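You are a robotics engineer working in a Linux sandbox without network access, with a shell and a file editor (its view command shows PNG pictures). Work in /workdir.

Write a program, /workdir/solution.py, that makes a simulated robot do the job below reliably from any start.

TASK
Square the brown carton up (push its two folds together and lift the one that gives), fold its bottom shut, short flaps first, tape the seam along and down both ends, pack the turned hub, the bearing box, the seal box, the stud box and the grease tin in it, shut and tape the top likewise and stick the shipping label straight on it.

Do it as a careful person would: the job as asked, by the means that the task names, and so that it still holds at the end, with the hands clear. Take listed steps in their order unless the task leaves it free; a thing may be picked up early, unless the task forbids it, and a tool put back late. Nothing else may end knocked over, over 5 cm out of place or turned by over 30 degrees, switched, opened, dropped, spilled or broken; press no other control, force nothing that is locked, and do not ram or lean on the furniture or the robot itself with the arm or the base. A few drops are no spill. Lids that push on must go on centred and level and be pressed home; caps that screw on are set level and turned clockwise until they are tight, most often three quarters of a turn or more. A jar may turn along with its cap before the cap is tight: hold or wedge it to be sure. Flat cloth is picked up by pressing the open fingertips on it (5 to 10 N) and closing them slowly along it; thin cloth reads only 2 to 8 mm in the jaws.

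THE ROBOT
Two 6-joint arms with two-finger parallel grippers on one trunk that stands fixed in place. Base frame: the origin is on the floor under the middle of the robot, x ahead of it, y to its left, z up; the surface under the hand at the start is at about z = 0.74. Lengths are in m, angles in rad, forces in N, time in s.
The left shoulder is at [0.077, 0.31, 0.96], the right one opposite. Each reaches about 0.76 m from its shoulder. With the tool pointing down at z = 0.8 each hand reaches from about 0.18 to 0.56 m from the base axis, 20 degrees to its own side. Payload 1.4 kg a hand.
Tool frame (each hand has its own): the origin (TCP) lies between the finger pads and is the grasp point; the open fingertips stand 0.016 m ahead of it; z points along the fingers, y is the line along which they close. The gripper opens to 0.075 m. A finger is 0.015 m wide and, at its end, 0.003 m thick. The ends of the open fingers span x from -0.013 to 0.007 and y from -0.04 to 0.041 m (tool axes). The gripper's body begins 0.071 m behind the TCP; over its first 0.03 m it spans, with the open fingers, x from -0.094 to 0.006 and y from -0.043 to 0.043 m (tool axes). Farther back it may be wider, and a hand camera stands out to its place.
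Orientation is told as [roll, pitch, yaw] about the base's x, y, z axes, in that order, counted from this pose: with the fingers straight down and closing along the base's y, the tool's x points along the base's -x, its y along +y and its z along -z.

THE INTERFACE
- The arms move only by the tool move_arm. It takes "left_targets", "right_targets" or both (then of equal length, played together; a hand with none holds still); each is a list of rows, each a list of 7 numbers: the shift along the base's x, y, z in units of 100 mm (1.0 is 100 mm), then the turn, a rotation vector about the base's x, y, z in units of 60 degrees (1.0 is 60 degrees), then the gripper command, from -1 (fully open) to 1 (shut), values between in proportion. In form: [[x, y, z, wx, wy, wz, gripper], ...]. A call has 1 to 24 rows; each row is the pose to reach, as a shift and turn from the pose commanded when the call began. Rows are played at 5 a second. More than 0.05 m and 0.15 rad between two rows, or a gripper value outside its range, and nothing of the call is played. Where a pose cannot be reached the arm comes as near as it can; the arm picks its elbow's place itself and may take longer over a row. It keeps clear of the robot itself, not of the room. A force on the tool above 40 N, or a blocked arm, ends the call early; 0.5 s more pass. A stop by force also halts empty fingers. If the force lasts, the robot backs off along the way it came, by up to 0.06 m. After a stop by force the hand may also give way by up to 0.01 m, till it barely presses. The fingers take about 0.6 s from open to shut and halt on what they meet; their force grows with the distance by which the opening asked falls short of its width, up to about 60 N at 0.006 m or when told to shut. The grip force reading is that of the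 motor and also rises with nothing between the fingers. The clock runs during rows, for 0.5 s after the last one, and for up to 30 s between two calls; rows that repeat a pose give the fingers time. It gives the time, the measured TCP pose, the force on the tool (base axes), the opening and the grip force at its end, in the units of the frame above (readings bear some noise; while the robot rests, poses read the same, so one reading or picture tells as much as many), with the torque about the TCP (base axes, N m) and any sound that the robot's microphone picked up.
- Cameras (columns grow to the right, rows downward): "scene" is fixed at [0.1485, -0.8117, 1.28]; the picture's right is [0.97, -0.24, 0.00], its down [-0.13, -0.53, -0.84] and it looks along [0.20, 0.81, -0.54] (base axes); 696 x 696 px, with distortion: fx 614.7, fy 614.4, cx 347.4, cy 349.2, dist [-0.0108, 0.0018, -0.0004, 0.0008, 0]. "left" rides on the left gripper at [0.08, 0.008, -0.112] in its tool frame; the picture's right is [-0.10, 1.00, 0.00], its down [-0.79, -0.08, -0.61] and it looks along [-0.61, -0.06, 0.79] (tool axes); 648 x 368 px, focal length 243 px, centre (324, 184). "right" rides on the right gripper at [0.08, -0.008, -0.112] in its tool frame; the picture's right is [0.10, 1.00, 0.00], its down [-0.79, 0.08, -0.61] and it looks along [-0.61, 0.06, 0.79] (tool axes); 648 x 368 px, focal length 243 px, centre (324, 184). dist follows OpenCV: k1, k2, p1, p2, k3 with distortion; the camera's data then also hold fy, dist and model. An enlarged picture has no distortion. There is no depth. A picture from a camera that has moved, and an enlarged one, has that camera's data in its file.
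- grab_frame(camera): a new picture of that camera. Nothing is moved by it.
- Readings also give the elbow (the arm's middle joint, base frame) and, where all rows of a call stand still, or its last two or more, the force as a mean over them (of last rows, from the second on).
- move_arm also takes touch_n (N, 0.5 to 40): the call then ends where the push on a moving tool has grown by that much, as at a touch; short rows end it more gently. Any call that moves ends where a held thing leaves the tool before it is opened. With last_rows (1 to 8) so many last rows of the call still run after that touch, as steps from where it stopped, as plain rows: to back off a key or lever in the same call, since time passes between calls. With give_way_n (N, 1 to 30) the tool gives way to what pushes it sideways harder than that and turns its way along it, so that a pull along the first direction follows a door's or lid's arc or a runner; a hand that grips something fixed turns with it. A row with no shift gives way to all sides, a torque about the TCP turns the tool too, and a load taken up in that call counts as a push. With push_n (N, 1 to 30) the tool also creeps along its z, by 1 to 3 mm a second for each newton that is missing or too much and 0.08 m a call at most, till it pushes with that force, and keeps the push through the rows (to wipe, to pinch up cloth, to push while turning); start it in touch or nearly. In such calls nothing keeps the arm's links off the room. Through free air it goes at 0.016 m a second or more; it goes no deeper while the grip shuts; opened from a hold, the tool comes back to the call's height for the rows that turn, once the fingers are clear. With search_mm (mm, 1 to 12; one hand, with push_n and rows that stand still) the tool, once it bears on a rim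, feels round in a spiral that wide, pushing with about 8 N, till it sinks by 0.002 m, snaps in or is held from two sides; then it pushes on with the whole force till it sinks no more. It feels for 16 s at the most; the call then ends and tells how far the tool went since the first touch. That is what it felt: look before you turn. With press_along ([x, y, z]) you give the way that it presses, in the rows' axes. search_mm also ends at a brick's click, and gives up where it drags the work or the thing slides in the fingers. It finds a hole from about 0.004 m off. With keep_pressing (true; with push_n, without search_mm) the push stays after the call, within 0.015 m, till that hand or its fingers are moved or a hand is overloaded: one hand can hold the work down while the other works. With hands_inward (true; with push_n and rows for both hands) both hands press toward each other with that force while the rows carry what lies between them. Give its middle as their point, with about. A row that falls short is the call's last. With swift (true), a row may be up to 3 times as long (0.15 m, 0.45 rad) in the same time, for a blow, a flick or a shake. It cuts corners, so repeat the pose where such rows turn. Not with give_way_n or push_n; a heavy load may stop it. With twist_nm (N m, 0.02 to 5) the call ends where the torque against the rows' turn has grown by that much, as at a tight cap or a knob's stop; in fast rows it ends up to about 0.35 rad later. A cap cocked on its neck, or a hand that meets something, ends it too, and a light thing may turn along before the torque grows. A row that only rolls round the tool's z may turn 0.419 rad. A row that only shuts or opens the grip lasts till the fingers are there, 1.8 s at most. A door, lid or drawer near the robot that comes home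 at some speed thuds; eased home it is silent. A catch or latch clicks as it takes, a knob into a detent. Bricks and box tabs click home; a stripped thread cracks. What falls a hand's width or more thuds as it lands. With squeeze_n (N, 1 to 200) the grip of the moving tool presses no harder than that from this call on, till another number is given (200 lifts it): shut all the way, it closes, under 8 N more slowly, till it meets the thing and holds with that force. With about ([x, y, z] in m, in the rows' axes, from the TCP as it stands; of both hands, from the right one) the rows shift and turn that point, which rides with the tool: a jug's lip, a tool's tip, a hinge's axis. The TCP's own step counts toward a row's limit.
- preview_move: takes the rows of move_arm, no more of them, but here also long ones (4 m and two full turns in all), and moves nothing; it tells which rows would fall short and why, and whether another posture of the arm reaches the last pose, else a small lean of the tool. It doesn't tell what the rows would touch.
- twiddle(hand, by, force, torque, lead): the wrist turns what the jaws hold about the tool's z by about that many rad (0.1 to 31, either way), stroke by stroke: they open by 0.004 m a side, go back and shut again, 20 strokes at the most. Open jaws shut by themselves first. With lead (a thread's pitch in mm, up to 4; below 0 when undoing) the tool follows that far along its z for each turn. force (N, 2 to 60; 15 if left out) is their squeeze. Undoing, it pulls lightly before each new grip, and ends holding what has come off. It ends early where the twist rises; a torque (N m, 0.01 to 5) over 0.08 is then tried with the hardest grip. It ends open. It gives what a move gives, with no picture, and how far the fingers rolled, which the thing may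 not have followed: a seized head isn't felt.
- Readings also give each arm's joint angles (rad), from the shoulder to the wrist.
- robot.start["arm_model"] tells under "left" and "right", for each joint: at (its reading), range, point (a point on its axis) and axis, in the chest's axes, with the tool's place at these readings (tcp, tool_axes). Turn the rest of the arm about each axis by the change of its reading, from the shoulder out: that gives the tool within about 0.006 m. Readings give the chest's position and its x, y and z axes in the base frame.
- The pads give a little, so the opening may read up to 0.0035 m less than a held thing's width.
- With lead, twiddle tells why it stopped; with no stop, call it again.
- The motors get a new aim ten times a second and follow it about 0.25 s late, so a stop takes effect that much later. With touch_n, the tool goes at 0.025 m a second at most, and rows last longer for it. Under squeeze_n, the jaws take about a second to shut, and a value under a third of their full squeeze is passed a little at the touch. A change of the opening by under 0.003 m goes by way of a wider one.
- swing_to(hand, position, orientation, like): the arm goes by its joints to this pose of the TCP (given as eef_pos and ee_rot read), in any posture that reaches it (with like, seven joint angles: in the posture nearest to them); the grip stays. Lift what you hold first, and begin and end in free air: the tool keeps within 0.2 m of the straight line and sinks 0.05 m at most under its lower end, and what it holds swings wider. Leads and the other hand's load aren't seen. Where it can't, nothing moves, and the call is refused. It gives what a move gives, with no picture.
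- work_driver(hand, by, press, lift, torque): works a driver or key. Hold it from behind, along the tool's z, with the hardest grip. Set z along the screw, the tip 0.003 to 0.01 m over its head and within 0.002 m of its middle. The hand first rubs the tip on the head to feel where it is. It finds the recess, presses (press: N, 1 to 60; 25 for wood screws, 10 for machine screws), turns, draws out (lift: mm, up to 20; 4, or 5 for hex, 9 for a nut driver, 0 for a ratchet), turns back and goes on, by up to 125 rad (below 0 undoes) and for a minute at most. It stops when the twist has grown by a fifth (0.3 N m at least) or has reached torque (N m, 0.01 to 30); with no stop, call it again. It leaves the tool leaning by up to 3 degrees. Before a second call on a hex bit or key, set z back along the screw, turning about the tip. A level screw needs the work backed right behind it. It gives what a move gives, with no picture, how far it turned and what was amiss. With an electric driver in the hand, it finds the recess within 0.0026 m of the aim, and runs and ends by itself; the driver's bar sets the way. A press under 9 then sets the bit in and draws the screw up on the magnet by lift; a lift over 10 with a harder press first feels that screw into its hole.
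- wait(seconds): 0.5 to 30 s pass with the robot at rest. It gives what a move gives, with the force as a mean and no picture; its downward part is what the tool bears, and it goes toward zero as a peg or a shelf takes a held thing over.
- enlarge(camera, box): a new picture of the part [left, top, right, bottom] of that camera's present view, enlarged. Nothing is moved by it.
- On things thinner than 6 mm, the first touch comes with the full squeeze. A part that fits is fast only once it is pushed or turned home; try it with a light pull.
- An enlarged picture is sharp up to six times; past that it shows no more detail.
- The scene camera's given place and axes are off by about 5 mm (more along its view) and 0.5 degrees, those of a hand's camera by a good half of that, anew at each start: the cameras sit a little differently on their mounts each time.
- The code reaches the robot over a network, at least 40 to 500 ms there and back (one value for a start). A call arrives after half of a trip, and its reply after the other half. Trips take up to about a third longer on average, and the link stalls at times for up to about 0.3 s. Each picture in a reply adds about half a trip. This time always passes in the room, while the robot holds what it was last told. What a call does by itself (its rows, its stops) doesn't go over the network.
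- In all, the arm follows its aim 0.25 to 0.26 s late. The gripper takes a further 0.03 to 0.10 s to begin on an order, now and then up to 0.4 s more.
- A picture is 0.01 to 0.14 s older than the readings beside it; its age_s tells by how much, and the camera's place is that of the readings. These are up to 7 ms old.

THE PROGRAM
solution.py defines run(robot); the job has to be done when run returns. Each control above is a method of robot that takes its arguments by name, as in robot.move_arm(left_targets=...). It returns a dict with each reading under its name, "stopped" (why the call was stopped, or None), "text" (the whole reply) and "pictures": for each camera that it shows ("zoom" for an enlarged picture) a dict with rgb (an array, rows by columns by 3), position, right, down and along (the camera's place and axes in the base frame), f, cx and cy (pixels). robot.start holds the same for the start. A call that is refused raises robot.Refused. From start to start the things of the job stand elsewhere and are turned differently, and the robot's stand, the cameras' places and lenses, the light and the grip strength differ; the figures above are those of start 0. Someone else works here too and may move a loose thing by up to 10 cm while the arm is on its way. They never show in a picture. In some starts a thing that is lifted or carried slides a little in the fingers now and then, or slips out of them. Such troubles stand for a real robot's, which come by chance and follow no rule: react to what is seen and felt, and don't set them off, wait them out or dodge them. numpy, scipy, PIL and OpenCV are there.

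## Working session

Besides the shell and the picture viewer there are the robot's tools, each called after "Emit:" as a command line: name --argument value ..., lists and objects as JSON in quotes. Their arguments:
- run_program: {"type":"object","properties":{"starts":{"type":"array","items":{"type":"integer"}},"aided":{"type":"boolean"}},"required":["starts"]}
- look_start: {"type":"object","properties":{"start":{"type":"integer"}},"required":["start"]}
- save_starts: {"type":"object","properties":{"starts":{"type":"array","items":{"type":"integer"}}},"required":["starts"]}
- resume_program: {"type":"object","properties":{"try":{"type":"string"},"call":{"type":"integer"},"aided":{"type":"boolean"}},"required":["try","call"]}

Start 0 reads:
time: 0.0
left_eef_pos: [0.2682, 0.4568, 1.0194]
left_ee_rot: [0.023, -0.003, 0.003]
left_force: [-0.3, 0.5, -0.3]
left_moment: [0.03, 0.02, 0.04]
left_width: 0.0751
left_gripper_force: 0.1
left_joint angles: [-0.546, 0.091, 0.0, 1.573, 1.464, 1.588, -0.545]
left_elbow: [0.1, 0.3242, 1.2237]
right_eef_pos: [0.2555, -0.0971, 1.0122]
right_ee_rot: [0.017, -0.009, 0.0]
right_force: [0.4, -0.7, -0.5]
right_moment: [-0.01, 0.03, 0.01]
right_width: 0.075
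right_gripper_force: 0.1
right_joint angles: [0.698, 0.15, 0.0, 1.534, 1.44, 1.564, 0.698]
right_elbow: [0.1042, -0.2633, 1.2236]
chest position: [0.0, 0.0003, 0.96]
chest axes: [[1.0, 0.0004, 0.0], [-0.0004, 1.0, 0.0], [0.0, 0.0, 1.0]]
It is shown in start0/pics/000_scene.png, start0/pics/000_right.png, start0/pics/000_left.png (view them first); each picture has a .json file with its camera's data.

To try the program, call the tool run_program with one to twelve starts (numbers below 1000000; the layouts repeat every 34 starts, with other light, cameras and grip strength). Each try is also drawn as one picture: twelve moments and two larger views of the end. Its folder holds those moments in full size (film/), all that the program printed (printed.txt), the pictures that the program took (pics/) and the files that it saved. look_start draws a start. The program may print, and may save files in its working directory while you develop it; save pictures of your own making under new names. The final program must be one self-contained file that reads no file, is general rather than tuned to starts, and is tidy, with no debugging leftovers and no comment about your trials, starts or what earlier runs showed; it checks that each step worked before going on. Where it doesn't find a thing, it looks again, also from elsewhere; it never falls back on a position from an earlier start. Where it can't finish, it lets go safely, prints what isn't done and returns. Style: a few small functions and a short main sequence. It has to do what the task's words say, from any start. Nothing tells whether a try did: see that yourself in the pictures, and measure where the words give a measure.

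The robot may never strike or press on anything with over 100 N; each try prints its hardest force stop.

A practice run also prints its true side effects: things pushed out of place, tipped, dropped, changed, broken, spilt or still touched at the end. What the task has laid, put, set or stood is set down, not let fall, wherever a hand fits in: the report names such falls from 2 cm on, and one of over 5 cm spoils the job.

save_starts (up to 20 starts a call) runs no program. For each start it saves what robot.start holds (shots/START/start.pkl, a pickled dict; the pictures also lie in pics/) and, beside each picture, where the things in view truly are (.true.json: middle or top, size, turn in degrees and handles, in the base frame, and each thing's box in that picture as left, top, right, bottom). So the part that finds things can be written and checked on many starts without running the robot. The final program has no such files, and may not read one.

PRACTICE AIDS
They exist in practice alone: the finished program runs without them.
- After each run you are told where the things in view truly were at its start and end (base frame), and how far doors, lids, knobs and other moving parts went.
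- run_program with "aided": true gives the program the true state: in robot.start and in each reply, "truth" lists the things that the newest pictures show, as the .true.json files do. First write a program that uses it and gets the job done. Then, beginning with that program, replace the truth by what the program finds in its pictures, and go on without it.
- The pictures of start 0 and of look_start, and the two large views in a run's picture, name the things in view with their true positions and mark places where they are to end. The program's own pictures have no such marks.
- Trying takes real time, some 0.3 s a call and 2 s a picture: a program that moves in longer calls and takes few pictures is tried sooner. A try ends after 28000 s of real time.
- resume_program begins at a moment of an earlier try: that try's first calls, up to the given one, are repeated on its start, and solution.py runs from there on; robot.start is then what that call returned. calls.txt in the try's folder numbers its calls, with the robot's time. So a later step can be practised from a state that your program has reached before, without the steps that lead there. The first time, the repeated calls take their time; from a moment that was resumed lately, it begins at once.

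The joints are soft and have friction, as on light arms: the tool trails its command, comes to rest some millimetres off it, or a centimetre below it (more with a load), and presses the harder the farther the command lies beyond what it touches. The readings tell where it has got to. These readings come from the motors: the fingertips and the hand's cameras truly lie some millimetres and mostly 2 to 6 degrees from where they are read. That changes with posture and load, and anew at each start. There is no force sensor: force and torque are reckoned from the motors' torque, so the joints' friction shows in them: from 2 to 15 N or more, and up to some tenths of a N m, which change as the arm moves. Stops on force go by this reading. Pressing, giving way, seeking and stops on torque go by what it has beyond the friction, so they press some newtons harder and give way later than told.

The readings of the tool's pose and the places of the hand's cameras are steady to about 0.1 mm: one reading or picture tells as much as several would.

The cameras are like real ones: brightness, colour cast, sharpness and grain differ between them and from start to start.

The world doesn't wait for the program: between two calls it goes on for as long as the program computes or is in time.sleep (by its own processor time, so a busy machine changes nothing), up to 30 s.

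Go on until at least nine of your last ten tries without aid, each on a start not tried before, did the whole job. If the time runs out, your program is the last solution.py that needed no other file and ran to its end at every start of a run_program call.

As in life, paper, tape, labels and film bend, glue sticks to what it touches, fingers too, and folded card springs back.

```bash
cd /workdir; ls -laR . | head -50; cat start0/pics/*.json; nproc; free -g; python3 -c "import numpy, scipy, cv2, PIL; print(numpy.__version__, scipy.__version__, cv2.__version__, PIL.__version__)"; pip list 2>/dev/null
```

```text
.:
total 16
drwxr-xr-x  4 agent agent 4096 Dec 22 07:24 .
drwxr-xr-x 22 root  root  4096 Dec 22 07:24 ..
drwxr-xr-x  2 agent agent 4096 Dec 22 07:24 pics
drwxr-xr-x  3 agent agent 4096 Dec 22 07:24 start0

./pics:
total 8
drwxr-xr-x 2 agent agent 4096 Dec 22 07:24 .
drwxr-xr-x 4 agent agent 4096 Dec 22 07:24 ..

./start0:
total 12
drwxr-xr-x 3 agent agent 4096 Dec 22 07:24 .
drwxr-xr-x 4 agent agent 4096 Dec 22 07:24 ..
drwxr-xr-x 2 agent agent 4096 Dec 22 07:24 pics

./start0/pics:
total 1240
drwxr-xr-x 2 agent agent   4096 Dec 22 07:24 .
drwxr-xr-x 3 agent agent   4096 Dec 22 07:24 ..
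-rw-r--r-- 1 agent agent    197 Jan  1  1970 000_left.json
-rw-r--r-- 1 agent agent 323119 Jan  1  1970 000_left.png
-rw-r--r-- 1 agent agent    196 Jan  1  1970 000_right.json
-rw-r--r-- 1 agent agent 328000 Jan  1  1970 000_right.png
-rw-r--r-- 1 agent agent    276 Jan  1  1970 000_scene.json
-rw-r--r-- 1 agent agent 592818 Jan  1  1970 000_scene.png
{"position": [0.1871, 0.4615, 1.1314], "right": [0.0941, 0.9953, 0.0225], "down": [0.7856, -0.0881, 0.6124], "along": [0.6115, -0.04, -0.7902], "f": 242.9, "cx": 324.0, "cy": 184.0, "age_s": 0.036}{"position": [0.1744, -0.107, 1.1233], "right": [-0.098, 0.9951, 0.0169], "down": [0.7818, 0.0664, 0.6199], "along": [0.6158, 0.074, -0.7845], "f": 242.9, "cx": 324.0, "cy": 184.0, "age_s": 0.045}{"position": [0.1485, -0.8117, 1.28], "right": [0.9707, -0.2403, 0.0], "down": [-0.1306, -0.5275, -0.8394], "along": [0.2017, 0.8148, -0.5434], "f": 614.7, "cx": 347.4, "cy": 349.2, "fy": 614.4, "dist": [-0.0108, 0.0018, -0.0004, 0.0008, 0], "model": "radial", "age_s": 0.029}2
               total        used        free      shared  buff/cache   available
Mem:               3           0           3           0           0           3
Swap:              0           0           0
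2.3.5 1.16.1 4.12.0 12.3.0
```

View /workdir/start0/pics/000_scene.png

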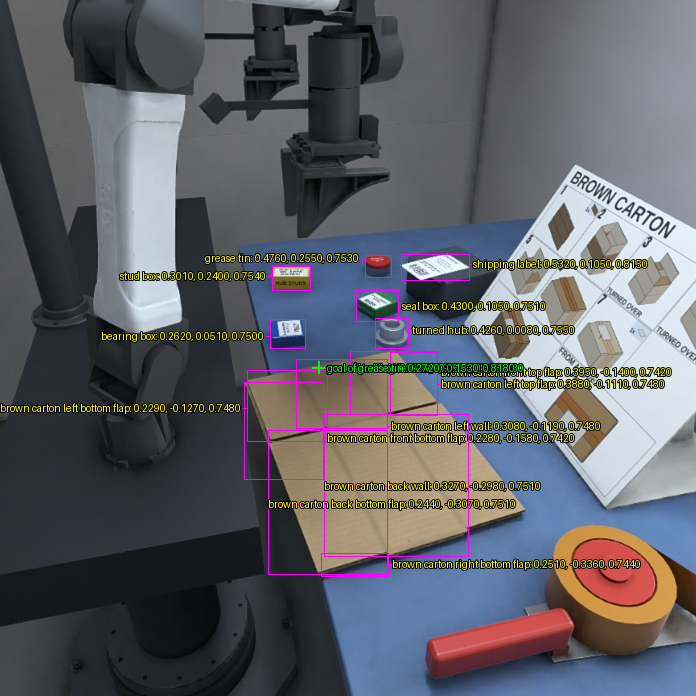

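View /workdir/start0/pics/000_right.png

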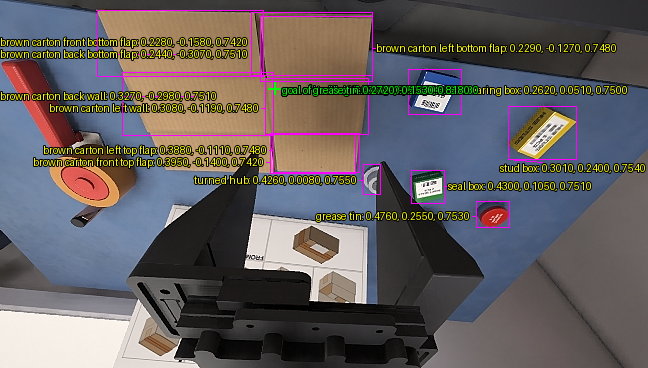

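View /workdir/start0/pics/000_left.png

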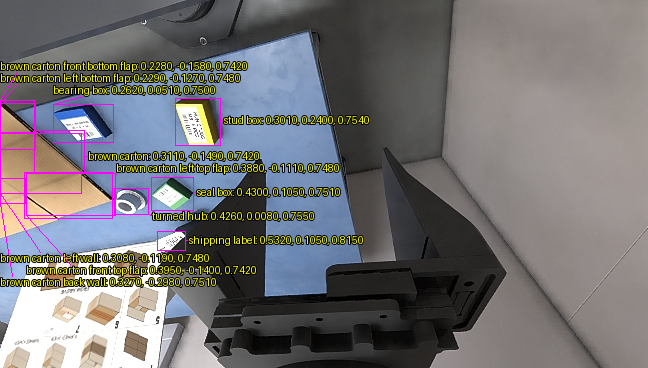

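Emit:
save_starts --starts '[0,1,2,3,4,5,6,7,8,9,10,11,12,13,14,15,16]'

```text
shots/0: start.pkl, pics/000_scene.true.json, pics/000_right.true.json, pics/000_left.true.json
shots/1: start.pkl, pics/000_scene.true.json, pics/000_right.true.json, pics/000_left.true.json
shots/2: start.pkl, pics/000_scene.true.json, pics/000_right.true.json, pics/000_left.true.json
shots/3: start.pkl, pics/000_scene.true.json, pics/000_right.true.json, pics/000_left.true.json
shots/4: start.pkl, pics/000_scene.true.json, pics/000_right.true.json, pics/000_left.true.json
shots/5: start.pkl, pics/000_scene.true.json, pics/000_right.true.json, pics/000_left.true.json
shots/6: start.pkl, pics/000_scene.true.json, pics/000_right.true.json, pics/000_left.true.json
shots/7: start.pkl, pics/000_scene.true.json, pics/000_right.true.json, pics/000_left.true.json
shots/8: start.pkl, pics/000_scene.true.json, pics/000_right.true.json, pics/000_left.true.json
shots/9: start.pkl, pics/000_scene.true.json, pics/000_right.true.json, pics/000_left.true.json
shots/10: start.pkl, pics/000_scene.true.json, pics/000_right.true.json, pics/000_left.true.json
shots/11: start.pkl, pics/000_scene.true.json, pics/000_right.true.json, pics/000_left.true.json
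shots/12: start.pkl, pics/000_scene.true.json, pics/000_right.true.json, pics/000_left.true.json
shots/13: start.pkl, pics/000_scene.true.json, pics/000_right.true.json, pics/000_left.true.json
shots/14: start.pkl, pics/000_scene.true.json, pics/000_right.true.json, pics/000_left.true.json
shots/15: start.pkl, pics/000_scene.true.json, pics/000_right.true.json, pics/000_left.true.json
shots/16: start.pkl, pics/000_scene.true.json, pics/000_right.true.json, pics/000_left.true.json
```

```bash
cd /workdir; ls -R shots/0; python3 -c "
import pickle,json
s=pickle.load(open('shots/0/start.pkl','rb'))
for k,v in s.items():
    if k=='pictures':
        for c,p in v.items(): print(c,{a:(b if a!='rgb' else b.shape) for a,b in p.items()})
    else: print(k,':',v)
"; cat shots/0/pics/000_scene.true.json
```

```text
shots/0:
pics
start.pkl

shots/0/pics:
000_left.json
000_left.png
000_left.true.json
000_right.json
000_right.png
000_right.true.json
000_scene.json
000_scene.png
000_scene.true.json
stopped : None
text : time: 0.0
left_eef_pos: [0.2682, 0.4568, 1.0194]
left_ee_rot: [0.023, -0.003, 0.003]
left_force: [-0.3, 0.5, -0.3]
left_moment: [0.03, 0.02, 0.04]
left_width: 0.0751
left_gripper_force: 0.1
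left_joint angles: [-0.546, 0.091, 0.0, 1.573, 1.464, 1.588, -0.545]
left_elbow: [0.1, 0.3242, 1.2237]
right_eef_pos: [0.2555, -0.0971, 1.0122]
right_ee_rot: [0.017, -0.009, 0.0]
right_force: [0.4, -0.7, -0.5]
right_moment: [-0.01, 0.03, 0.01]
right_width: 0.075
right_gripper_force: 0.1
right_joint angles: [0.698, 0.15, 0.0, 1.534, 1.44, 1.564, 0.698]
right_elbow: [0.1042, -0.2633, 1.2236]
chest position: [0.0, 0.0003, 0.96]
chest axes: [[1.0, 0.0004, 0.0], [-0.0004, 1.0, 0.0], [0.0, 0.0, 1.0]]
time : 0.0
left_eef_pos : [0.2682, 0.4568, 1.0194]
left_ee_rot : [0.023, -0.003, 0.003]
left_force : [-0.3, 0.5, -0.3]
left_moment : [0.03, 0.02, 0.04]
left_width : 0.0751
left_gripper_force : 0.1
left_joint angles : [-0.546, 0.091, 0.0, 1.573, 1.464, 1.588, -0.545]
left_elbow : [0.1, 0.3242, 1.2237]
right_eef_pos : [0.2555, -0.0971, 1.0122]
right_ee_rot : [0.017, -0.009, 0.0]
right_force : [0.4, -0.7, -0.5]
right_moment : [-0.01, 0.03, 0.01]
right_width : 0.075
right_gripper_force : 0.1
right_joint angles : [0.698, 0.15, 0.0, 1.534, 1.44, 1.564, 0.698]
right_elbow : [0.1042, -0.2633, 1.2236]
chest position : [0.0, 0.0003, 0.96]
chest axes : [[1.0, 0.0004, 0.0], [-0.0004, 1.0, 0.0], [0.0, 0.0, 1.0]]
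scene {'position': array([ 0.1485, -0.8117,  1.28  ]), 'right': array([ 0.9707, -0.2403,  0.    ]), 'down': array([-0.1306, -0.5275, -0.8394]), 'along': array([ 0.2017,  0.8148, -0.5434]), 'f': 614.7, 'cx': 347.4, 'cy': 349.2, 'fy': 614.4, 'dist': array([-0.0108,  0.0018, -0.0004,  0.0008,  0.    ]), 'model': 'radial', 'age_s': 0.029, 'rgb': (696, 696, 3)}
right {'position': array([ 0.1744, -0.107 ,  1.1233]), 'right': array([-0.098 ,  0.9951,  0.0169]), 'down': array([0.7818, 0.0664, 0.6199]), 'along': array([ 0.6158,  0.074 , -0.7845]), 'f': 242.9, 'cx': 324.0, 'cy': 184.0, 'age_s': 0.045, 'rgb': (368, 648, 3)}
left {'position': array([0.1871, 0.4615, 1.1314]), 'right': array([0.0941, 0.9953, 0.0225]), 'down': array([ 0.7856, -0.0881,  0.6124]), 'along': array([ 0.6115, -0.04  , -0.7902]), 'f': 242.9, 'cx': 324.0, 'cy': 184.0, 'age_s': 0.036, 'rgb': (368, 648, 3)}
arm_model : {'left': {'at': [-0.54664, 0.09111, 0.0, 1.57202, 1.46398, 1.58773, -0.54419], 'range': [[-2.58309, 3.01942], [-1.53589, 2.05949], [0.0, 0.0], [0.03491, 3.05433], [-1.53589, 1.53589], [0.03491, 3.10669], [-2.05949, 2.05949]], 'point': [[0.06, 0.3, -0.0409], [0.0771, 0.3104, 0.0], [0.0771, 0.3104, 0.0], [0.0976, 0.3229, 0.2629], [0.3108, 0.4525, 0.3001], [0.3454, 0.4736, 0.2266], [0.3118, 0.4539, 0.1908]], 'axis': [[0.0, 0.0, -1.0], [-0.5198, 0.8543, 0.0], [0.0, 0.0, 0.0], [-0.5198, 0.8543, 0.0], [-0.5198, 0.8543, 0.0], [0.8542, 0.5197, 0.0144], [-0.0035, -0.0219, 0.9998]], 'slides': [False, False, False, False, False, False, False], 'tcp': [0.2683, 0.4566, 0.0596], 'tool_axes': [[-1.0, -0.0024, -0.0036], [-0.0025, 0.9998, 0.0219], [0.0035, 0.0219, -0.9998]]}, 'right': {'at': [0.69866, 0.14957, 0.0, 1.53467, 1.43937, 1.56347, 0.69866], 'range': [[-2.58309, 3.01942], [-1.53589, 2.05949], [0.0, 0.0],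 [0.03491, 3.05433], [-1.53589, 1.53589], [0.03491, 3.10669], [-2.05949, 2.05949]], 'point': [[0.06, -0.3, -0.0409], [0.0753, -0.2871, 0.0], [0.0753, -0.2871, 0.0], [0.1054, -0.2618, 0.2611], [0.297, -0.1009, 0.293], [0.3283, -0.0746, 0.2197], [0.2984, -0.0994, 0.1837]], 'axis': [[0.0, 0.0, 1.0], [-0.6432, 0.7657, 0.0], [0.0, 0.0, 0.0], [-0.6432, 0.7657, 0.0], [-0.6432, 0.7657, 0.0], [-0.7656, -0.6431, -0.018], [0.009, 0.0173, -0.9998]], 'slides': [False, False, False, False, False, False, False], 'tcp': [0.2556, -0.0972, 0.0523], 'tool_axes': [[-1.0, 0.0001, -0.009], [-0.0001, 0.9999, 0.0173], [0.009, 0.0173, -0.9998]]}}
{"time_s": 0.0, "things": [{"name": "brown carton", "centre": [0.311, -0.149, 0.742], "size": [0.21, 0.091, 0.004], "yaw": -84.0, "tilt": 0, "foot_top_z": [0.74, 0.743]}, {"name": "turned hub", "centre": [0.426, 0.008, 0.755], "size": [0.054, 0.051, 0.03], "yaw": 162.0, "tilt": 0, "foot_top_z": [0.74, 0.77], "box": [375, 318, 408, 348]}, {"name": "brown carton inside", "top": [0.272, -0.153, 0.818], "size": [0.198, 0.138], "yaw": -84.0}, {"name": "bearing box", "centre": [0.262, 0.051, 0.75], "size": [0.052, 0.052, 0.02], "yaw": 85.0, "tilt": 0, "foot_top_z": [0.74, 0.76], "box": [270, 319, 305, 348]}, {"name": "seal box", "centre": [0.43, 0.105, 0.751], "size": [0.052, 0.052, 0.022], "yaw": -66.0, "tilt": 0, "foot_top_z": [0.74, 0.762], "box": [356, 290, 398, 321]}, {"name": "stud box", "centre": [0.301, 0.24, 0.754], "size": [0.07, 0.042, 0.028], "yaw": -14.0, "tilt": 0, "foot_top_z": [0.74, 0.768], "box": [272, 266, 310, 290]}, {"name": "grease tin", "centre": [0.476, 0.255, 0.753], "size": [0.05, 0.05, 0.026], "yaw": 0.0, "tilt": 0, "foot_top_z": [0.74, 0.766], "box": [365, 255, 391, 277]}, {"name": "shipping label", "centre": [0.532, 0.105, 0.815],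 "size": [0.064, 0.1, 0.0], "yaw": -76.0, "tilt": 0, "foot_top_z": [0.814, 0.816], "box": [401, 254, 469, 280]}, {"name": "brown carton left bottom flap", "centre": [0.229, -0.127, 0.748], "handles": [[0.202, -0.154, 0.749]], "moves": "turns", "axis": [0.1, -0.99, 0.03], "pivot": [0.267, -0.123, 0.748], "now": 0.0, "shut_open": [90.0, 0.0], "box": [247, 370, 327, 441]}, {"name": "brown carton left wall", "centre": [0.308, -0.119, 0.748], "moves": "turns", "axis": [-0.99, -0.1, 0.0], "pivot": [0.316, -0.194, 0.749], "now": 2.0, "shut_open": [90.0, 0.0], "box": [296, 359, 387, 428]}, {"name": "brown carton front bottom flap", "centre": [0.228, -0.158, 0.742], "handles": [[0.195, -0.127, 0.742]], "moves": "turns", "axis": [-0.1, 0.99, 0.0], "pivot": [0.266, -0.154, 0.742], "now": 0.0, "shut_open": [90.0, 0.0], "box": [244, 382, 323, 479]}, {"name": "brown carton left top flap", "centre": [0.388, -0.111, 0.748], "handles": [[0.417, -0.108, 0.748]], "moves": "turns", "axis": [-0.1, 0.99, -0.03], "pivot": [0.35, -0.115, 0.748], "now": 0.0, "shut_open": [90.0, 0.0], "box": [350, 351, 437, 414]}, {"name": "brown carton front top flap", "centre": [0.395, -0.14, 0.742], "handles": [[0.424, -0.137, 0.742]], "moves": "turns", "axis": [0.1, -0.99, 0.0], "pivot": [0.357, -0.144, 0.742], "now": 0.0, "shut_open": [90.0, 0.0], "box": [390, 352, 437, 415]}, {"name": "brown carton back bottom flap", "centre": [0.244, -0.307, 0.751], "handles": [[0.217, -0.344, 0.751]], "moves": "turns", "axis": [0.1, -0.99, 0.0], "pivot": [0.282, -0.303, 0.751], "now": 0.0, "shut_open": [90.0, 0.0], "box": [268, 430, 387, 574]}, {"name": "brown carton back wall", "centre": [0.327, -0.298, 0.751], "moves": "turns", "axis": [-0.99, -0.1, 0.0], "pivot": [0.338, -0.403, 0.749], "now": 178.0, "shut_open": [90.0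, 0.0], "box": [324, 414, 468, 556]}, {"name": "brown carton right bottom flap", "centre": [0.251, -0.336, 0.744], "handles": [[0.218, -0.316, 0.744]], "moves": "turns", "axis": [-0.1, 0.99, -0.03], "pivot": [0.289, -0.332, 0.744], "now": -0.0, "shut_open": [90.0, 0.0], "box": [321, 553, 388, 576]}]}
```

Emit:
save_starts --starts '[17,18,19,20,21,22,23,24,25,26,27,28,29,30,31,32,33]'

```text
shots/17: start.pkl, pics/000_scene.true.json, pics/000_right.true.json, pics/000_left.true.json
shots/18: start.pkl, pics/000_scene.true.json, pics/000_right.true.json, pics/000_left.true.json
shots/19: start.pkl, pics/000_scene.true.json, pics/000_right.true.json, pics/000_left.true.json
shots/20: start.pkl, pics/000_scene.true.json, pics/000_right.true.json, pics/000_left.true.json
shots/21: start.pkl, pics/000_scene.true.json, pics/000_right.true.json, pics/000_left.true.json
shots/22: start.pkl, pics/000_scene.true.json, pics/000_right.true.json, pics/000_left.true.json
shots/23: start.pkl, pics/000_scene.true.json, pics/000_right.true.json, pics/000_left.true.json
shots/24: start.pkl, pics/000_scene.true.json, pics/000_right.true.json, pics/000_left.true.json
shots/25: start.pkl, pics/000_scene.true.json, pics/000_right.true.json, pics/000_left.true.json
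shots/26: start.pkl, pics/000_scene.true.json, pics/000_right.true.json, pics/000_left.true.json
shots/27: start.pkl, pics/000_scene.true.json, pics/000_right.true.json, pics/000_left.true.json
shots/28: start.pkl, pics/000_scene.true.json, pics/000_right.true.json, pics/000_left.true.json
shots/29: start.pkl, pics/000_scene.true.json, pics/000_right.true.json, pics/000_left.true.json
shots/30: start.pkl, pics/000_scene.true.json, pics/000_right.true.json, pics/000_left.true.json
shots/31: start.pkl, pics/000_scene.true.json, pics/000_right.true.json, pics/000_left.true.json
shots/32: start.pkl, pics/000_scene.true.json, pics/000_right.true.json, pics/000_left.true.json
shots/33: start.pkl, pics/000_scene.true.json, pics/000_right.true.json, pics/000_left.true.json
```

```bash
cd /workdir; mkdir -p tmp; cat > tmp/mont.py <<'EOF'
import sys, cv2, numpy as np
def mont(files, out, cols, scale=1.0, labels=None):
    ims=[]
    for i,f in enumerate(files):
        im=cv2.imread(f) if isinstance(f,str) else f
        im=cv2.resize(im,None,fx=scale,fy=scale,interpolation=cv2.INTER_AREA if scale<1 else cv2.INTER_CUBIC)
        lab=labels[i] if labels else (f if isinstance(f,str) else str(i))
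        cv2.putText(im,str(lab)[-40:],(4,14),cv2.FONT_HERSHEY_SIMPLEX,0.45,(0,255,255),1)
        ims.append(im)
    h=max(i.shape[0] for i in ims); w=max(i.shape[1] for i in ims)
    rows=(len(ims)+cols-1)//cols
    M=np.zeros((rows*h,cols*w,3),np.uint8)
    for k,im in enumerate(ims):
        r,c=divmod(k,cols); M[r*h:r*h+im.shape[0],c*w:c*w+im.shape[1]]=im
    cv2.imwrite(out,M)
if __name__=='__main__':
    mont(sys.argv[4:],sys.argv[1],int(sys.argv[2]),float(sys.argv[3]))
EOF
python3 tmp/mont.py tmp/m1.png 4 0.66 $(for i in 0 1 2 3 4 5 6 7 8 9 10 11; do echo shots/$i/pics/000_scene.png; done)
python3 - <<'EOF'
import json,pickle
for i in range(34):
    th={}
    for c in ['scene','left','right']:
        for t in json.load(open(f'shots/{i}/pics/000_{c}.true.json'))['things']: th[t['name']]=t
    s=pickle.load(open(f'shots/{i}/start.pkl','rb'))
    print(i, 'cam',s['pictures']['scene']['position'], 'carton',th['brown carton']['centre'],th['brown carton']['size'],th['brown carton']['yaw'],'in',th['brown carton inside']['top'],th['brown carton inside']['size'], 'label',th.get('shipping label',{}).get('centre'),th.get('shipping label',{}).get('yaw'), [k for k in th if not k.startswith('brown')and k not in ('turned hub','bearing box','seal box','stud box','grease tin','shipping label')])
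EOF
```

```text
0 cam [ 0.1485 -0.8117  1.28  ] carton [0.311, -0.149, 0.742] [0.21, 0.091, 0.004] -84.0 in [0.272, -0.153, 0.818] [0.198, 0.138] label [0.532, 0.105, 0.815] -76.0 []
1 cam [-0.0174 -0.8222  1.3001] carton [0.422, -0.203, 0.742] [0.21, 0.091, 0.004] -124.0 in [0.389, -0.181, 0.818] [0.198, 0.138] label [0.553, 0.052, 0.815] -78.0 []
2 cam [ 0.1694 -0.9366  1.0605] carton [0.491, -0.215, 0.742] [0.21, 0.091, 0.004] -77.0 in [0.452, -0.224, 0.818] [0.198, 0.138] label [0.627, 0.012, 0.815] -91.0 []
3 cam [-0.7051 -1.7651  1.7063] carton [0.506, -0.262, 0.742] [0.21, 0.091, 0.004] -104.0 in [0.467, -0.252, 0.818] [0.198, 0.138] label [0.658, 0.012, 0.815] -79.0 []
4 cam [-0.0464 -0.8539  1.2798] carton [0.474, -0.267, 0.742] [0.21, 0.091, 0.004] -86.0 in [0.434, -0.27, 0.818] [0.198, 0.138] label [0.541, -0.052, 0.815] -90.0 []
5 cam [-0.0818 -0.7499  1.2749] carton [0.426, -0.245, 0.742] [0.21, 0.091, 0.004] -76.0 in [0.387, -0.255, 0.818] [0.198, 0.138] label [0.585, 0.074, 0.815] -77.0 []
6 cam [-0.0596 -1.2264  1.2469] carton [0.432, -0.272, 0.742] [0.21, 0.091, 0.004] -62.0 in [0.397, -0.29, 0.818] [0.198, 0.138] label [0.606, -0.025, 0.815] -68.0 []
7 cam [-0.0946 -1.0354  1.3968] carton [0.45, -0.125, 0.742] [0.21, 0.091, 0.004] -90.0 in [0.41, -0.125, 0.818] [0.198, 0.138] label [0.568, 0.11, 0.815] -90.0 []
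8 cam [ 0.1003 -0.8452  1.2154] carton [0.517, -0.201, 0.742] [0.21, 0.091, 0.004] -115.0 in [0.481, -0.185, 0.818] [0.198, 0.138] label [0.608, 0.015, 0.815] -68.0 []
9 cam [ 0.2015 -0.9151  1.0856] carton [0.413, -0.179, 0.742] [0.21, 0.091, 0.004] -86.0 in [0.373, -0.182, 0.818] [0.198, 0.138] label [0.555, 0.022, 0.815] -96.0 []
10 cam [-0.1161 -0.8528  1.1931] carton [0.52, -0.295, 0.742] [0.21, 0.091, 0.004] -108.0 in [0.483, -0.283, 0.818] [0.198, 0.138] label [0.643, -0.04, 0.815] -99.0 []
11 cam [ 0.0779 -0.8546  1.0486] carton [0.467, -0.06, 0.742] [0.21, 0.091, 0.004] -95.0 in [0.427, -0.056, 0.818] [0.198, 0.138] label [0.523, 0.165, 0.815] -67.0 ['label feeder']
12 cam [-0.1223 -1.2009  1.3173] carton [0.425, -0.284, 0.742] [0.21, 0.091, 0.004] -79.0 in [0.387, -0.292, 0.818] [0.198, 0.138] label [0.599, -0.008, 0.815] -81.0 []
13 cam [-0.0137  0.0341  2.1222] carton [0.377, -0.083, 0.742] [0.21, 0.091, 0.004] -87.0 in [0.338, -0.085, 0.818] [0.198, 0.138] label [0.555, 0.121, 0.815] -84.0 []Traceback (most recent call last):
  File "<stdin>", line 7, in <module>
KeyError: 'brown carton'
```

View /workdir/tmp/m1.png

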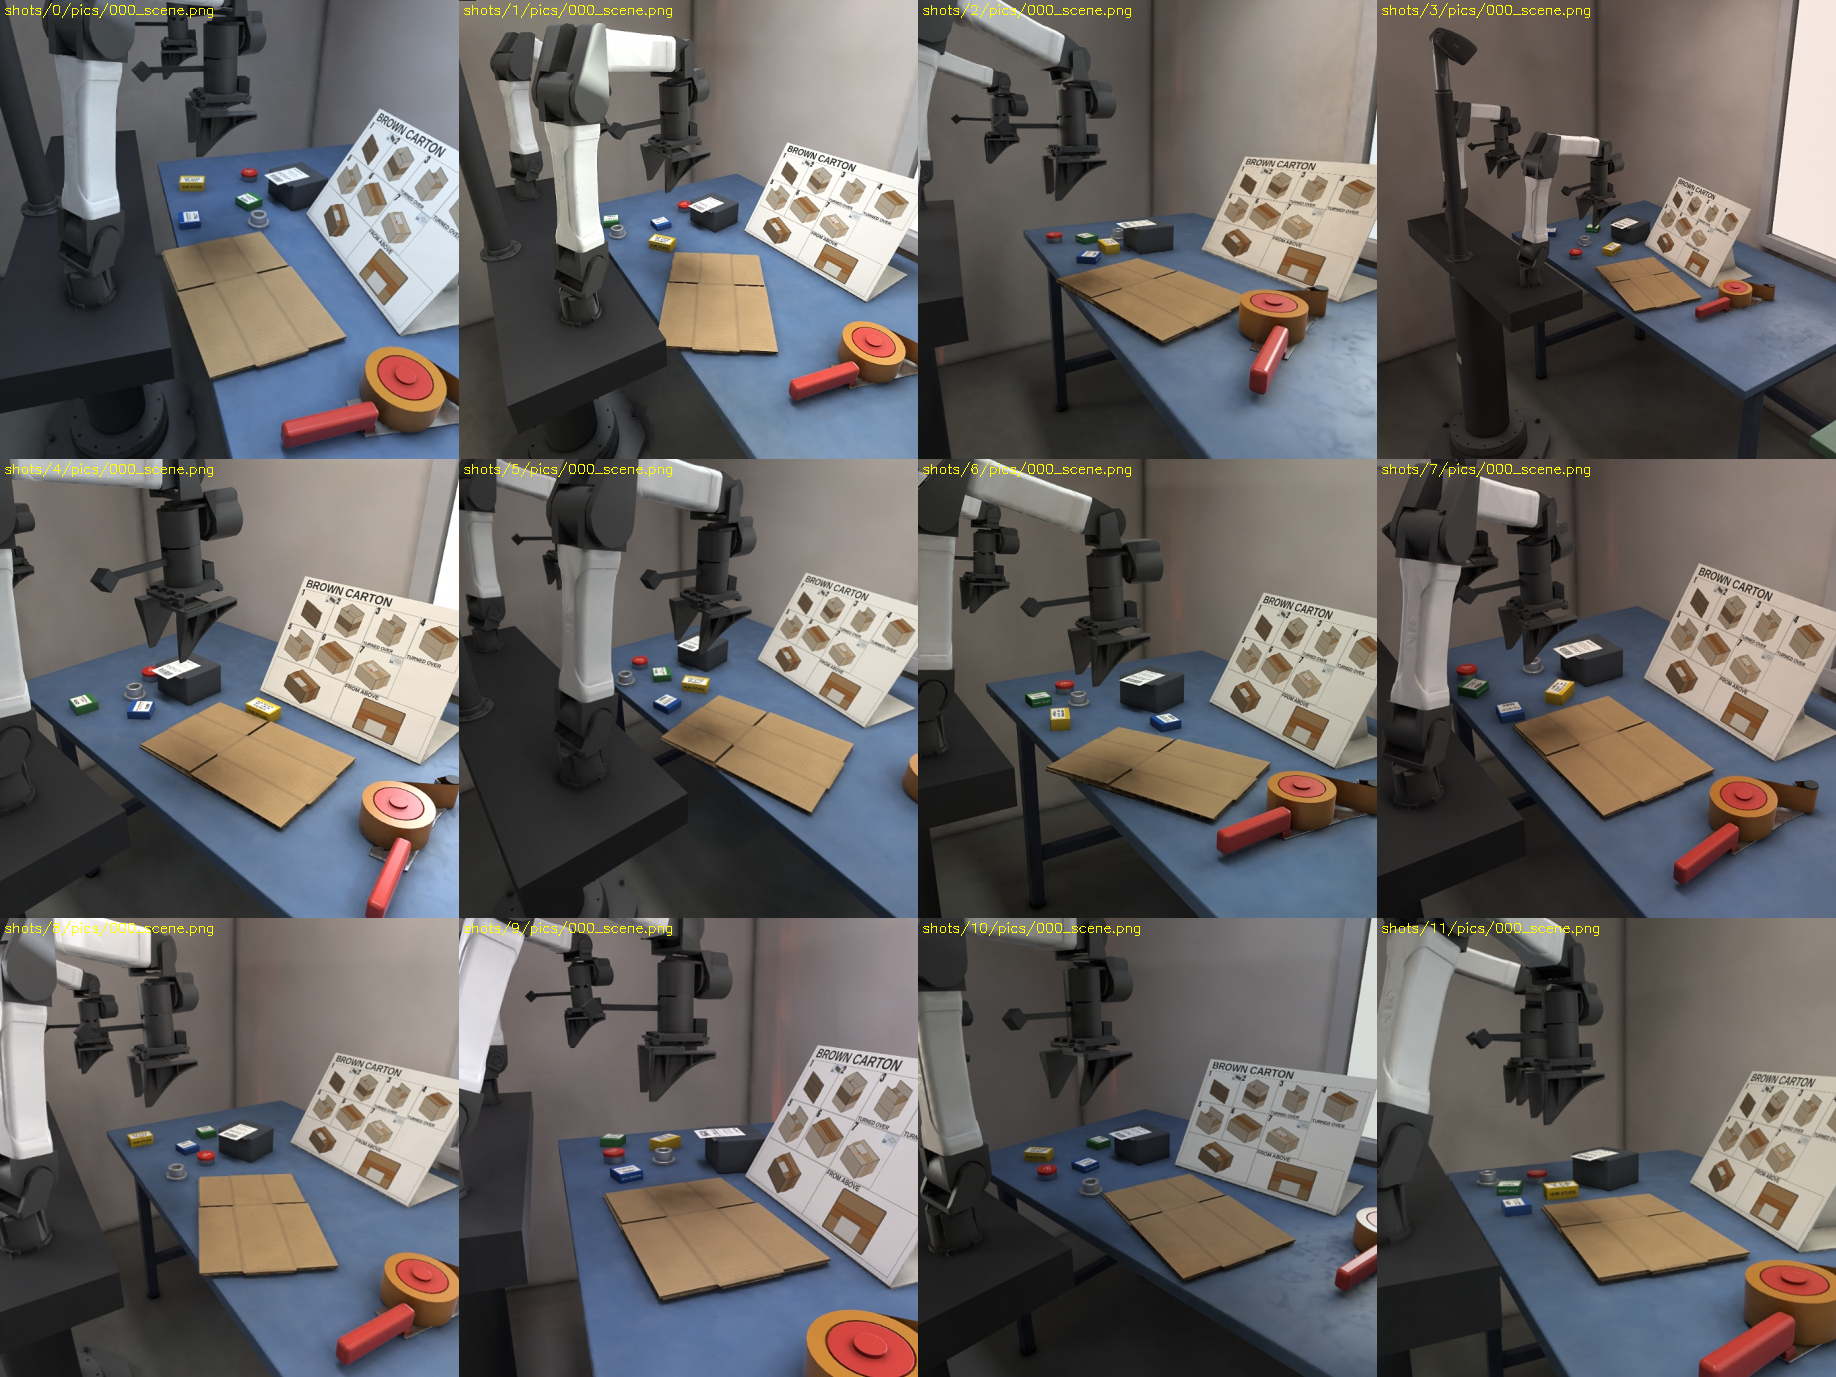

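```bash
cd /workdir; python3 tmp/mont.py tmp/m1.png 6 0.45 $(for i in $(seq 12 33); do echo shots/$i/pics/000_scene.png; done)
python3 - <<'EOF'
import json,pickle
for i in range(34):
    th={}
    for c in ['scene','left','right']:
        for t in json.load(open(f'shots/{i}/pics/000_{c}.true.json'))['things']: th[t['name']]=t
    s=pickle.load(open(f'shots/{i}/start.pkl','rb'))
    g=lambda n,k: th.get(n,{}).get(k)
    print(i,'carton',g('brown carton','centre'),g('brown carton','size'),g('brown carton','yaw'), 'label',g('shipping label','centre'),g('shipping label','yaw'),'L',s['left_eef_pos'],'R',s['right_eef_pos'], [(k,th[k]) for k in th if not k.startswith('brown')and k not in ('turned hub','bearing box','seal box','stud box','grease tin','shipping label')])
EOF
```

```text
0 carton [0.311, -0.149, 0.742] [0.21, 0.091, 0.004] -84.0 label [0.532, 0.105, 0.815] -76.0 L [0.2682, 0.4568, 1.0194] R [0.2555, -0.0971, 1.0122] []
1 carton [0.422, -0.203, 0.742] [0.21, 0.091, 0.004] -124.0 label [0.553, 0.052, 0.815] -78.0 L [0.2782, 0.4395, 0.9545] R [0.2915, -0.1627, 1.022] []
2 carton [0.491, -0.215, 0.742] [0.21, 0.091, 0.004] -77.0 label [0.627, 0.012, 0.815] -91.0 L [0.2828, 0.4282, 0.9904] R [0.3465, -0.1882, 0.9553] []
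3 carton [0.506, -0.262, 0.742] [0.21, 0.091, 0.004] -104.0 label [0.658, 0.012, 0.815] -79.0 L [0.292, 0.4184, 0.9899] R [0.3188, -0.2322, 0.985] []
4 carton [0.474, -0.267, 0.742] [0.21, 0.091, 0.004] -86.0 label [0.541, -0.052, 0.815] -90.0 L [0.3033, 0.389, 0.9535] R [0.3218, -0.3258, 1.0162] []
5 carton [0.426, -0.245, 0.742] [0.21, 0.091, 0.004] -76.0 label [0.585, 0.074, 0.815] -77.0 L [0.2935, 0.4057, 0.9787] R [0.3218, -0.2286, 0.9953] []
6 carton [0.432, -0.272, 0.742] [0.21, 0.091, 0.004] -62.0 label [0.606, -0.025, 0.815] -68.0 L [0.2989, 0.3938, 0.9513] R [0.3275, -0.3331, 0.9551] []
7 carton [0.45, -0.125, 0.742] [0.21, 0.091, 0.004] -90.0 label [0.568, 0.11, 0.815] -90.0 L [0.2566, 0.0906, 1.0196] R [0.3165, -0.1056, 0.9555] []
8 carton [0.517, -0.201, 0.742] [0.21, 0.091, 0.004] -115.0 label [0.608, 0.015, 0.815] -68.0 L [0.2789, 0.4408, 0.954] R [0.2964, -0.1541, 1.012] []
9 carton [0.413, -0.179, 0.742] [0.21, 0.091, 0.004] -86.0 label [0.555, 0.022, 0.815] -96.0 L [0.2796, 0.4421, 0.9903] R [0.3598, -0.1633, 0.9551] []
10 carton [0.52, -0.295, 0.742] [0.21, 0.091, 0.004] -108.0 label [0.643, -0.04, 0.815] -99.0 L [0.2978, 0.4012, 0.952] R [0.2842, -0.2742, 1.028] []
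11 carton [0.467, -0.06, 0.742] [0.21, 0.091, 0.004] -95.0 label [0.523, 0.165, 0.815] -67.0 L [0.3451, 0.1943, 0.9554] R [0.3197, -0.0904, 0.9556] [('label feeder', {'name': 'label feeder', 'centre': [0.553, 0.178, 0.777], 'size': [0.12, 0.118, 0.075], 'yaw': -67.0, 'tilt': 0, 'foot_top_z': [0.74, 0.815], 'box': [417, 184, 505, 256]})]
12 carton [0.425, -0.284, 0.742] [0.21, 0.091, 0.004] -79.0 label [0.599, -0.008, 0.815] -81.0 L [0.3257, 0.0757, 0.9554] R [0.2874, -0.2709, 0.9787] []
13 carton [0.377, -0.083, 0.742] [0.21, 0.091, 0.004] -87.0 label [0.555, 0.121, 0.815] -84.0 L [0.2444, 0.4819, 1.0129] R [0.322, -0.0914, 0.9554] []
14 carton None None None label [0.535, 0.137, 0.815] -93.0 L [0.3377, 0.5126, 0.9561] R [0.3058, -0.1363, 0.9843] []
15 carton [0.438, -0.192, 0.742] [0.21, 0.091, 0.004] -60.0 label [0.621, 0.076, 0.815] -107.0 L [0.2784, 0.4399, 1.0073] R [0.3427, -0.2018, 0.9548] []
16 carton None None None label [0.517, 0.152, 0.815] -102.0 L [0.2805, 0.4336, 0.9538] R [0.2845, -0.174, 1.0144] []
17 carton [0.494, -0.157, 0.742] [0.21, 0.091, 0.004] -92.0 label [0.664, 0.057, 0.815] -102.0 L [0.3339, 0.5167, 0.9557] R [0.3112, -0.1207, 0.9977] []
18 carton [0.445, -0.283, 0.742] [0.21, 0.091, 0.004] -91.0 label [0.618, -0.04, 0.815] -90.0 L [0.2964, 0.4049, 0.9541] R [0.3146, -0.2383, 0.9962] []
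19 carton [0.4, -0.175, 0.742] [0.21, 0.091, 0.004] -90.0 label [0.518, 0.06, 0.815] -90.0 L [0.2783, 0.4357, 0.954] R [0.2998, -0.1477, 0.9784] []
20 carton [0.499, -0.267, 0.742] [0.21, 0.091, 0.004] -80.0 label [0.599, -0.015, 0.815] -97.0 L [0.286, 0.4212, 0.9533] R [0.2777, -0.1856, 1.0086] []
21 carton [0.407, -0.202, 0.742] [0.21, 0.091, 0.004] -76.0 label [0.471, 0.008, 0.815] -88.0 L [0.2889, 0.4207, 0.983] R [0.3283, -0.22, 0.998] []
22 carton [0.48, -0.3, 0.742] [0.21, 0.091, 0.004] -101.0 label [0.612, -0.092, 0.815] -88.0 L [0.3035, 0.3893, 0.9523] R [0.3055, -0.2511, 0.9843] []
23 carton None None None label [0.584, 0.057, 0.815] -91.0 L [0.3072, 0.13, 0.9558] R [0.3009, -0.1461, 0.9832] []
24 carton [0.454, -0.247, 0.742] [0.21, 0.091, 0.004] -83.0 label [0.588, -0.038, 0.815] -87.0 L [0.2956, 0.4103, 1.001] R [0.3294, -0.2182, 0.9555] []
25 carton [0.458, -0.148, 0.742] [0.21, 0.091, 0.004] -90.0 label [0.604, 0.104, 0.815] -95.0 L [0.3364, 0.5139, 0.9559] R [0.2997, -0.1481, 0.9849] []
26 carton [0.394, -0.086, 0.742] [0.21, 0.091, 0.004] -86.0 label [0.506, 0.169, 0.815] -82.0 L [0.3646, 0.2537, 0.9545] R [0.3279, -0.0732, 0.955] [('label feeder', {'name': 'label feeder', 'centre': [0.538, 0.173, 0.777], 'size': [0.12, 0.118, 0.075], 'yaw': -82.0, 'tilt': 0, 'foot_top_z': [0.74, 0.815], 'box': [434, 205, 536, 286]})]
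27 carton [0.478, -0.26, 0.742] [0.21, 0.091, 0.004] -78.0 label [0.613, 0.017, 0.815] -71.0 L [0.2933, 0.4086, 0.954] R [0.2835, -0.1751, 1.0212] []
28 carton [0.5, -0.175, 0.742] [0.21, 0.091, 0.004] -90.0 label [0.618, 0.06, 0.815] -90.0 L [0.316, 0.1062, 0.9558] R [0.3048, -0.1366, 0.9833] []
29 carton [0.477, -0.132, 0.742] [0.21, 0.091, 0.004] -80.0 label [0.563, 0.114, 0.815] -104.0 L [0.3079, 0.1271, 0.9554] R [0.358, -0.1678, 0.9551] []
30 carton [0.45, -0.075, 0.742] [0.21, 0.091, 0.004] -90.0 label [0.568, 0.16, 0.815] -90.0 L [0.3555, 0.175, 0.9556] R [0.2691, -0.0525, 0.9553] [('label feeder', {'name': 'label feeder', 'centre': [0.601, 0.16, 0.777], 'size': [0.12, 0.118, 0.075], 'yaw': -90.0, 'tilt': 0, 'foot_top_z': [0.74, 0.815], 'box': [378, 258, 383, 297]})]
31 carton [0.421, -0.127, 0.742] [0.21, 0.091, 0.004] -75.0 label [0.609, 0.15, 0.815] -95.0 L [0.2668, 0.454, 1.0073] R [0.3123, -0.1181, 0.9557] []
32 carton [0.497, -0.202, 0.742] [0.21, 0.091, 0.004] -101.0 label [0.568, 0.017, 0.815] -70.0 L [0.2787, 0.4423, 0.9537] R [0.3248, -0.2254, 0.9553] []
33 carton None None None label [0.585, 0.205, 0.815] -63.0 L [0.3342, 0.2103, 0.9853] R [0.3077, -0.1278, 0.9553] [('label feeder', {'name': 'label feeder', 'centre': [0.614, 0.22, 0.777], 'size': [0.12, 0.118, 0.075], 'yaw': -63.0, 'tilt': 0, 'foot_top_z': [0.74, 0.815], 'box': [452, 222, 515, 286]})]
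```

View /workdir/tmp/m1.png

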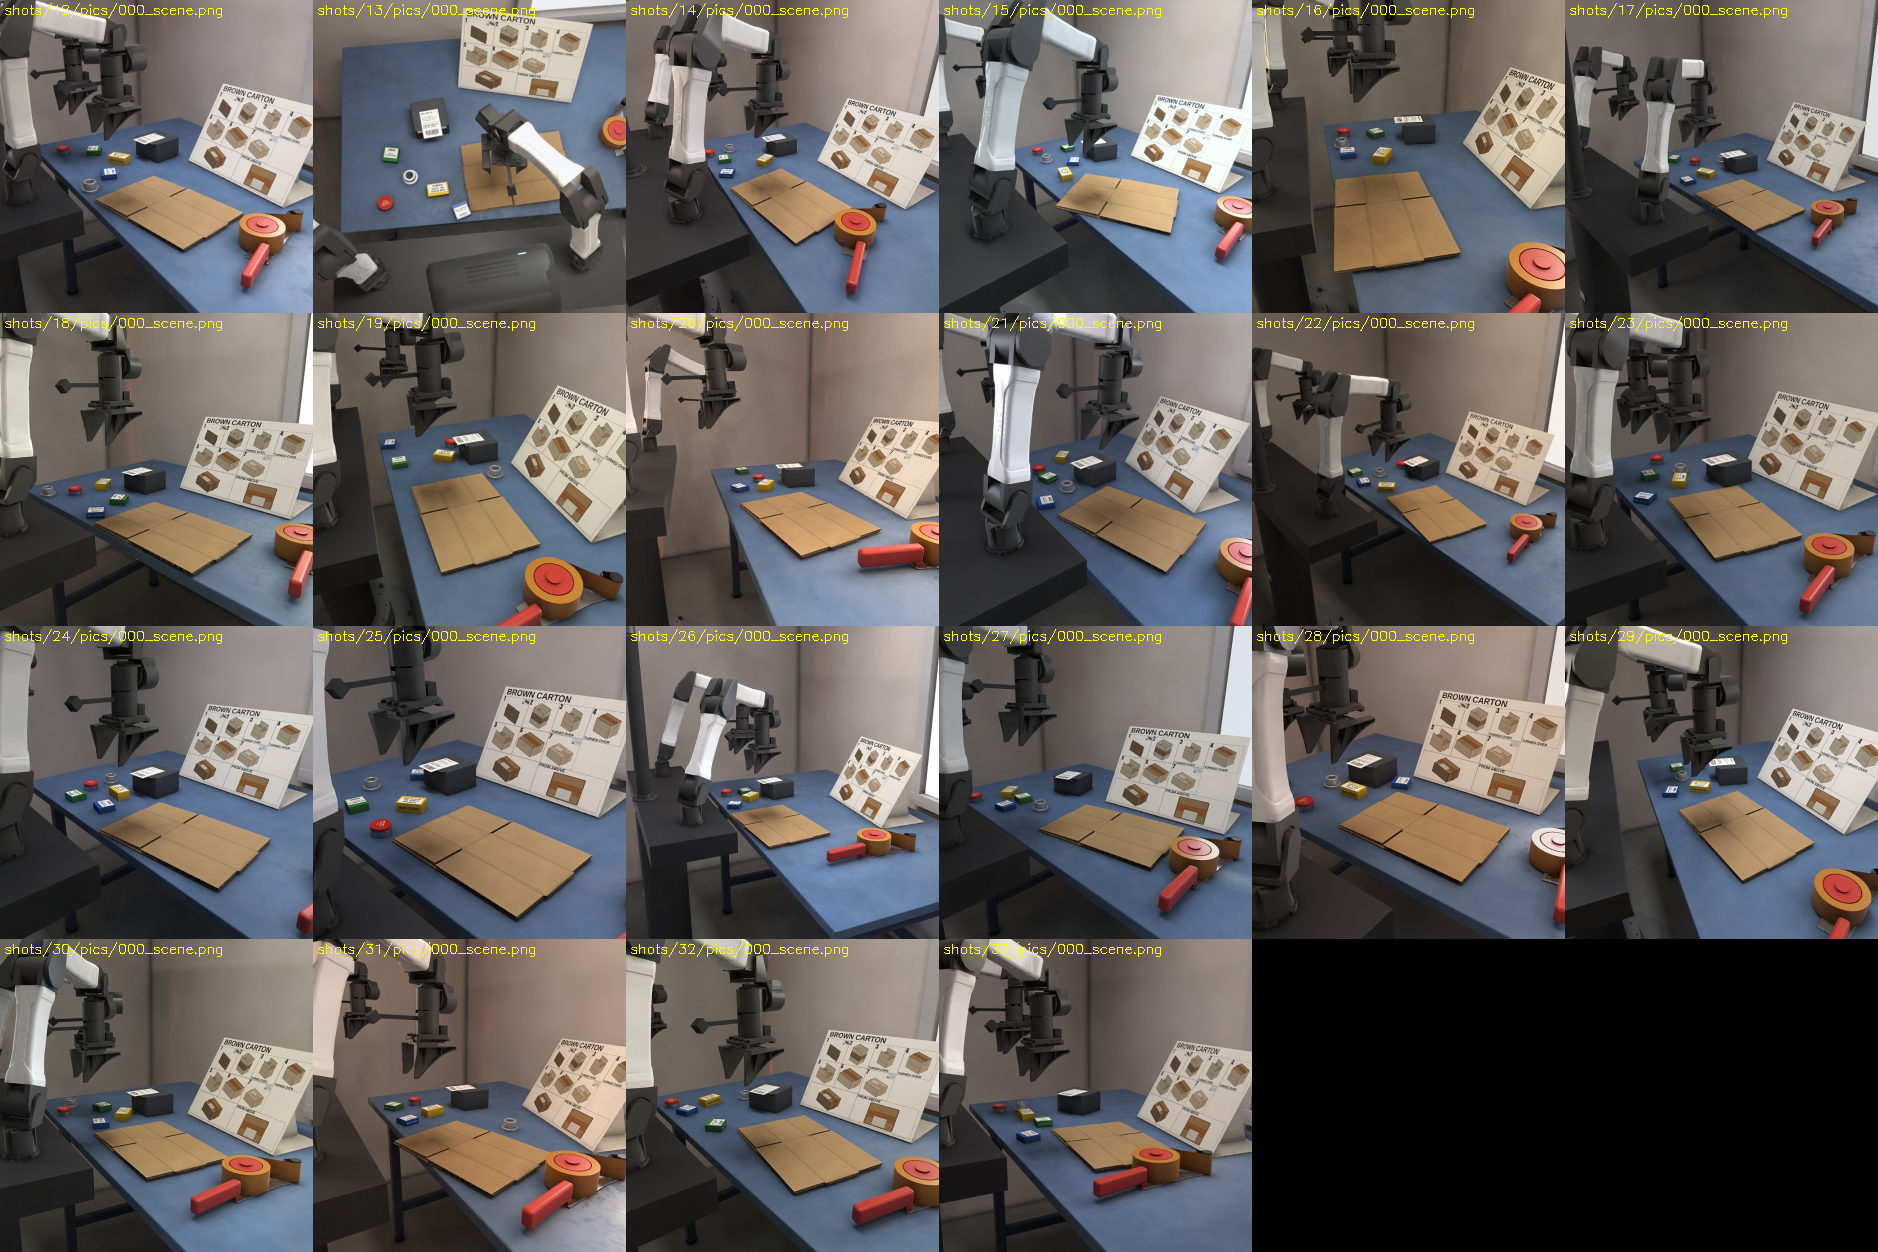

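```bash
cd /workdir; cat > solution.py <<'EOF'
import numpy as np, json, time
def run(robot):
    print(json.dumps(robot.start.get('truth'),indent=0)[:6000])
    print([a for a in dir(robot) if not a.startswith('_')])
    t=time.time()
    for box in [(440,140,696,400),(440,150,580,290),(560,170,696,310),(480,270,620,410),(400,400,696,696),(270,220,430,380)]:
        r=robot.enlarge(camera='scene',box=list(box))
        print(r['text'], time.time()-t)
    r=robot.move_arm(right_targets=[[0,0,0.1,0,0,0,-1]])
    print(r['text'], list(r.keys()), list(r['pictures'].keys()))
    r=robot.preview_move(right_targets=[[0,0,0.1,0,0,0,-1],[3,3,0,0,0,0,-1],[6,3,0,0,0,0,-1]])
    print(r['text'], list(r.keys()))
    r=robot.wait(seconds=0.5)
    print(r['text'], list(r.keys()))
EOF
```

```text
(no output)
```

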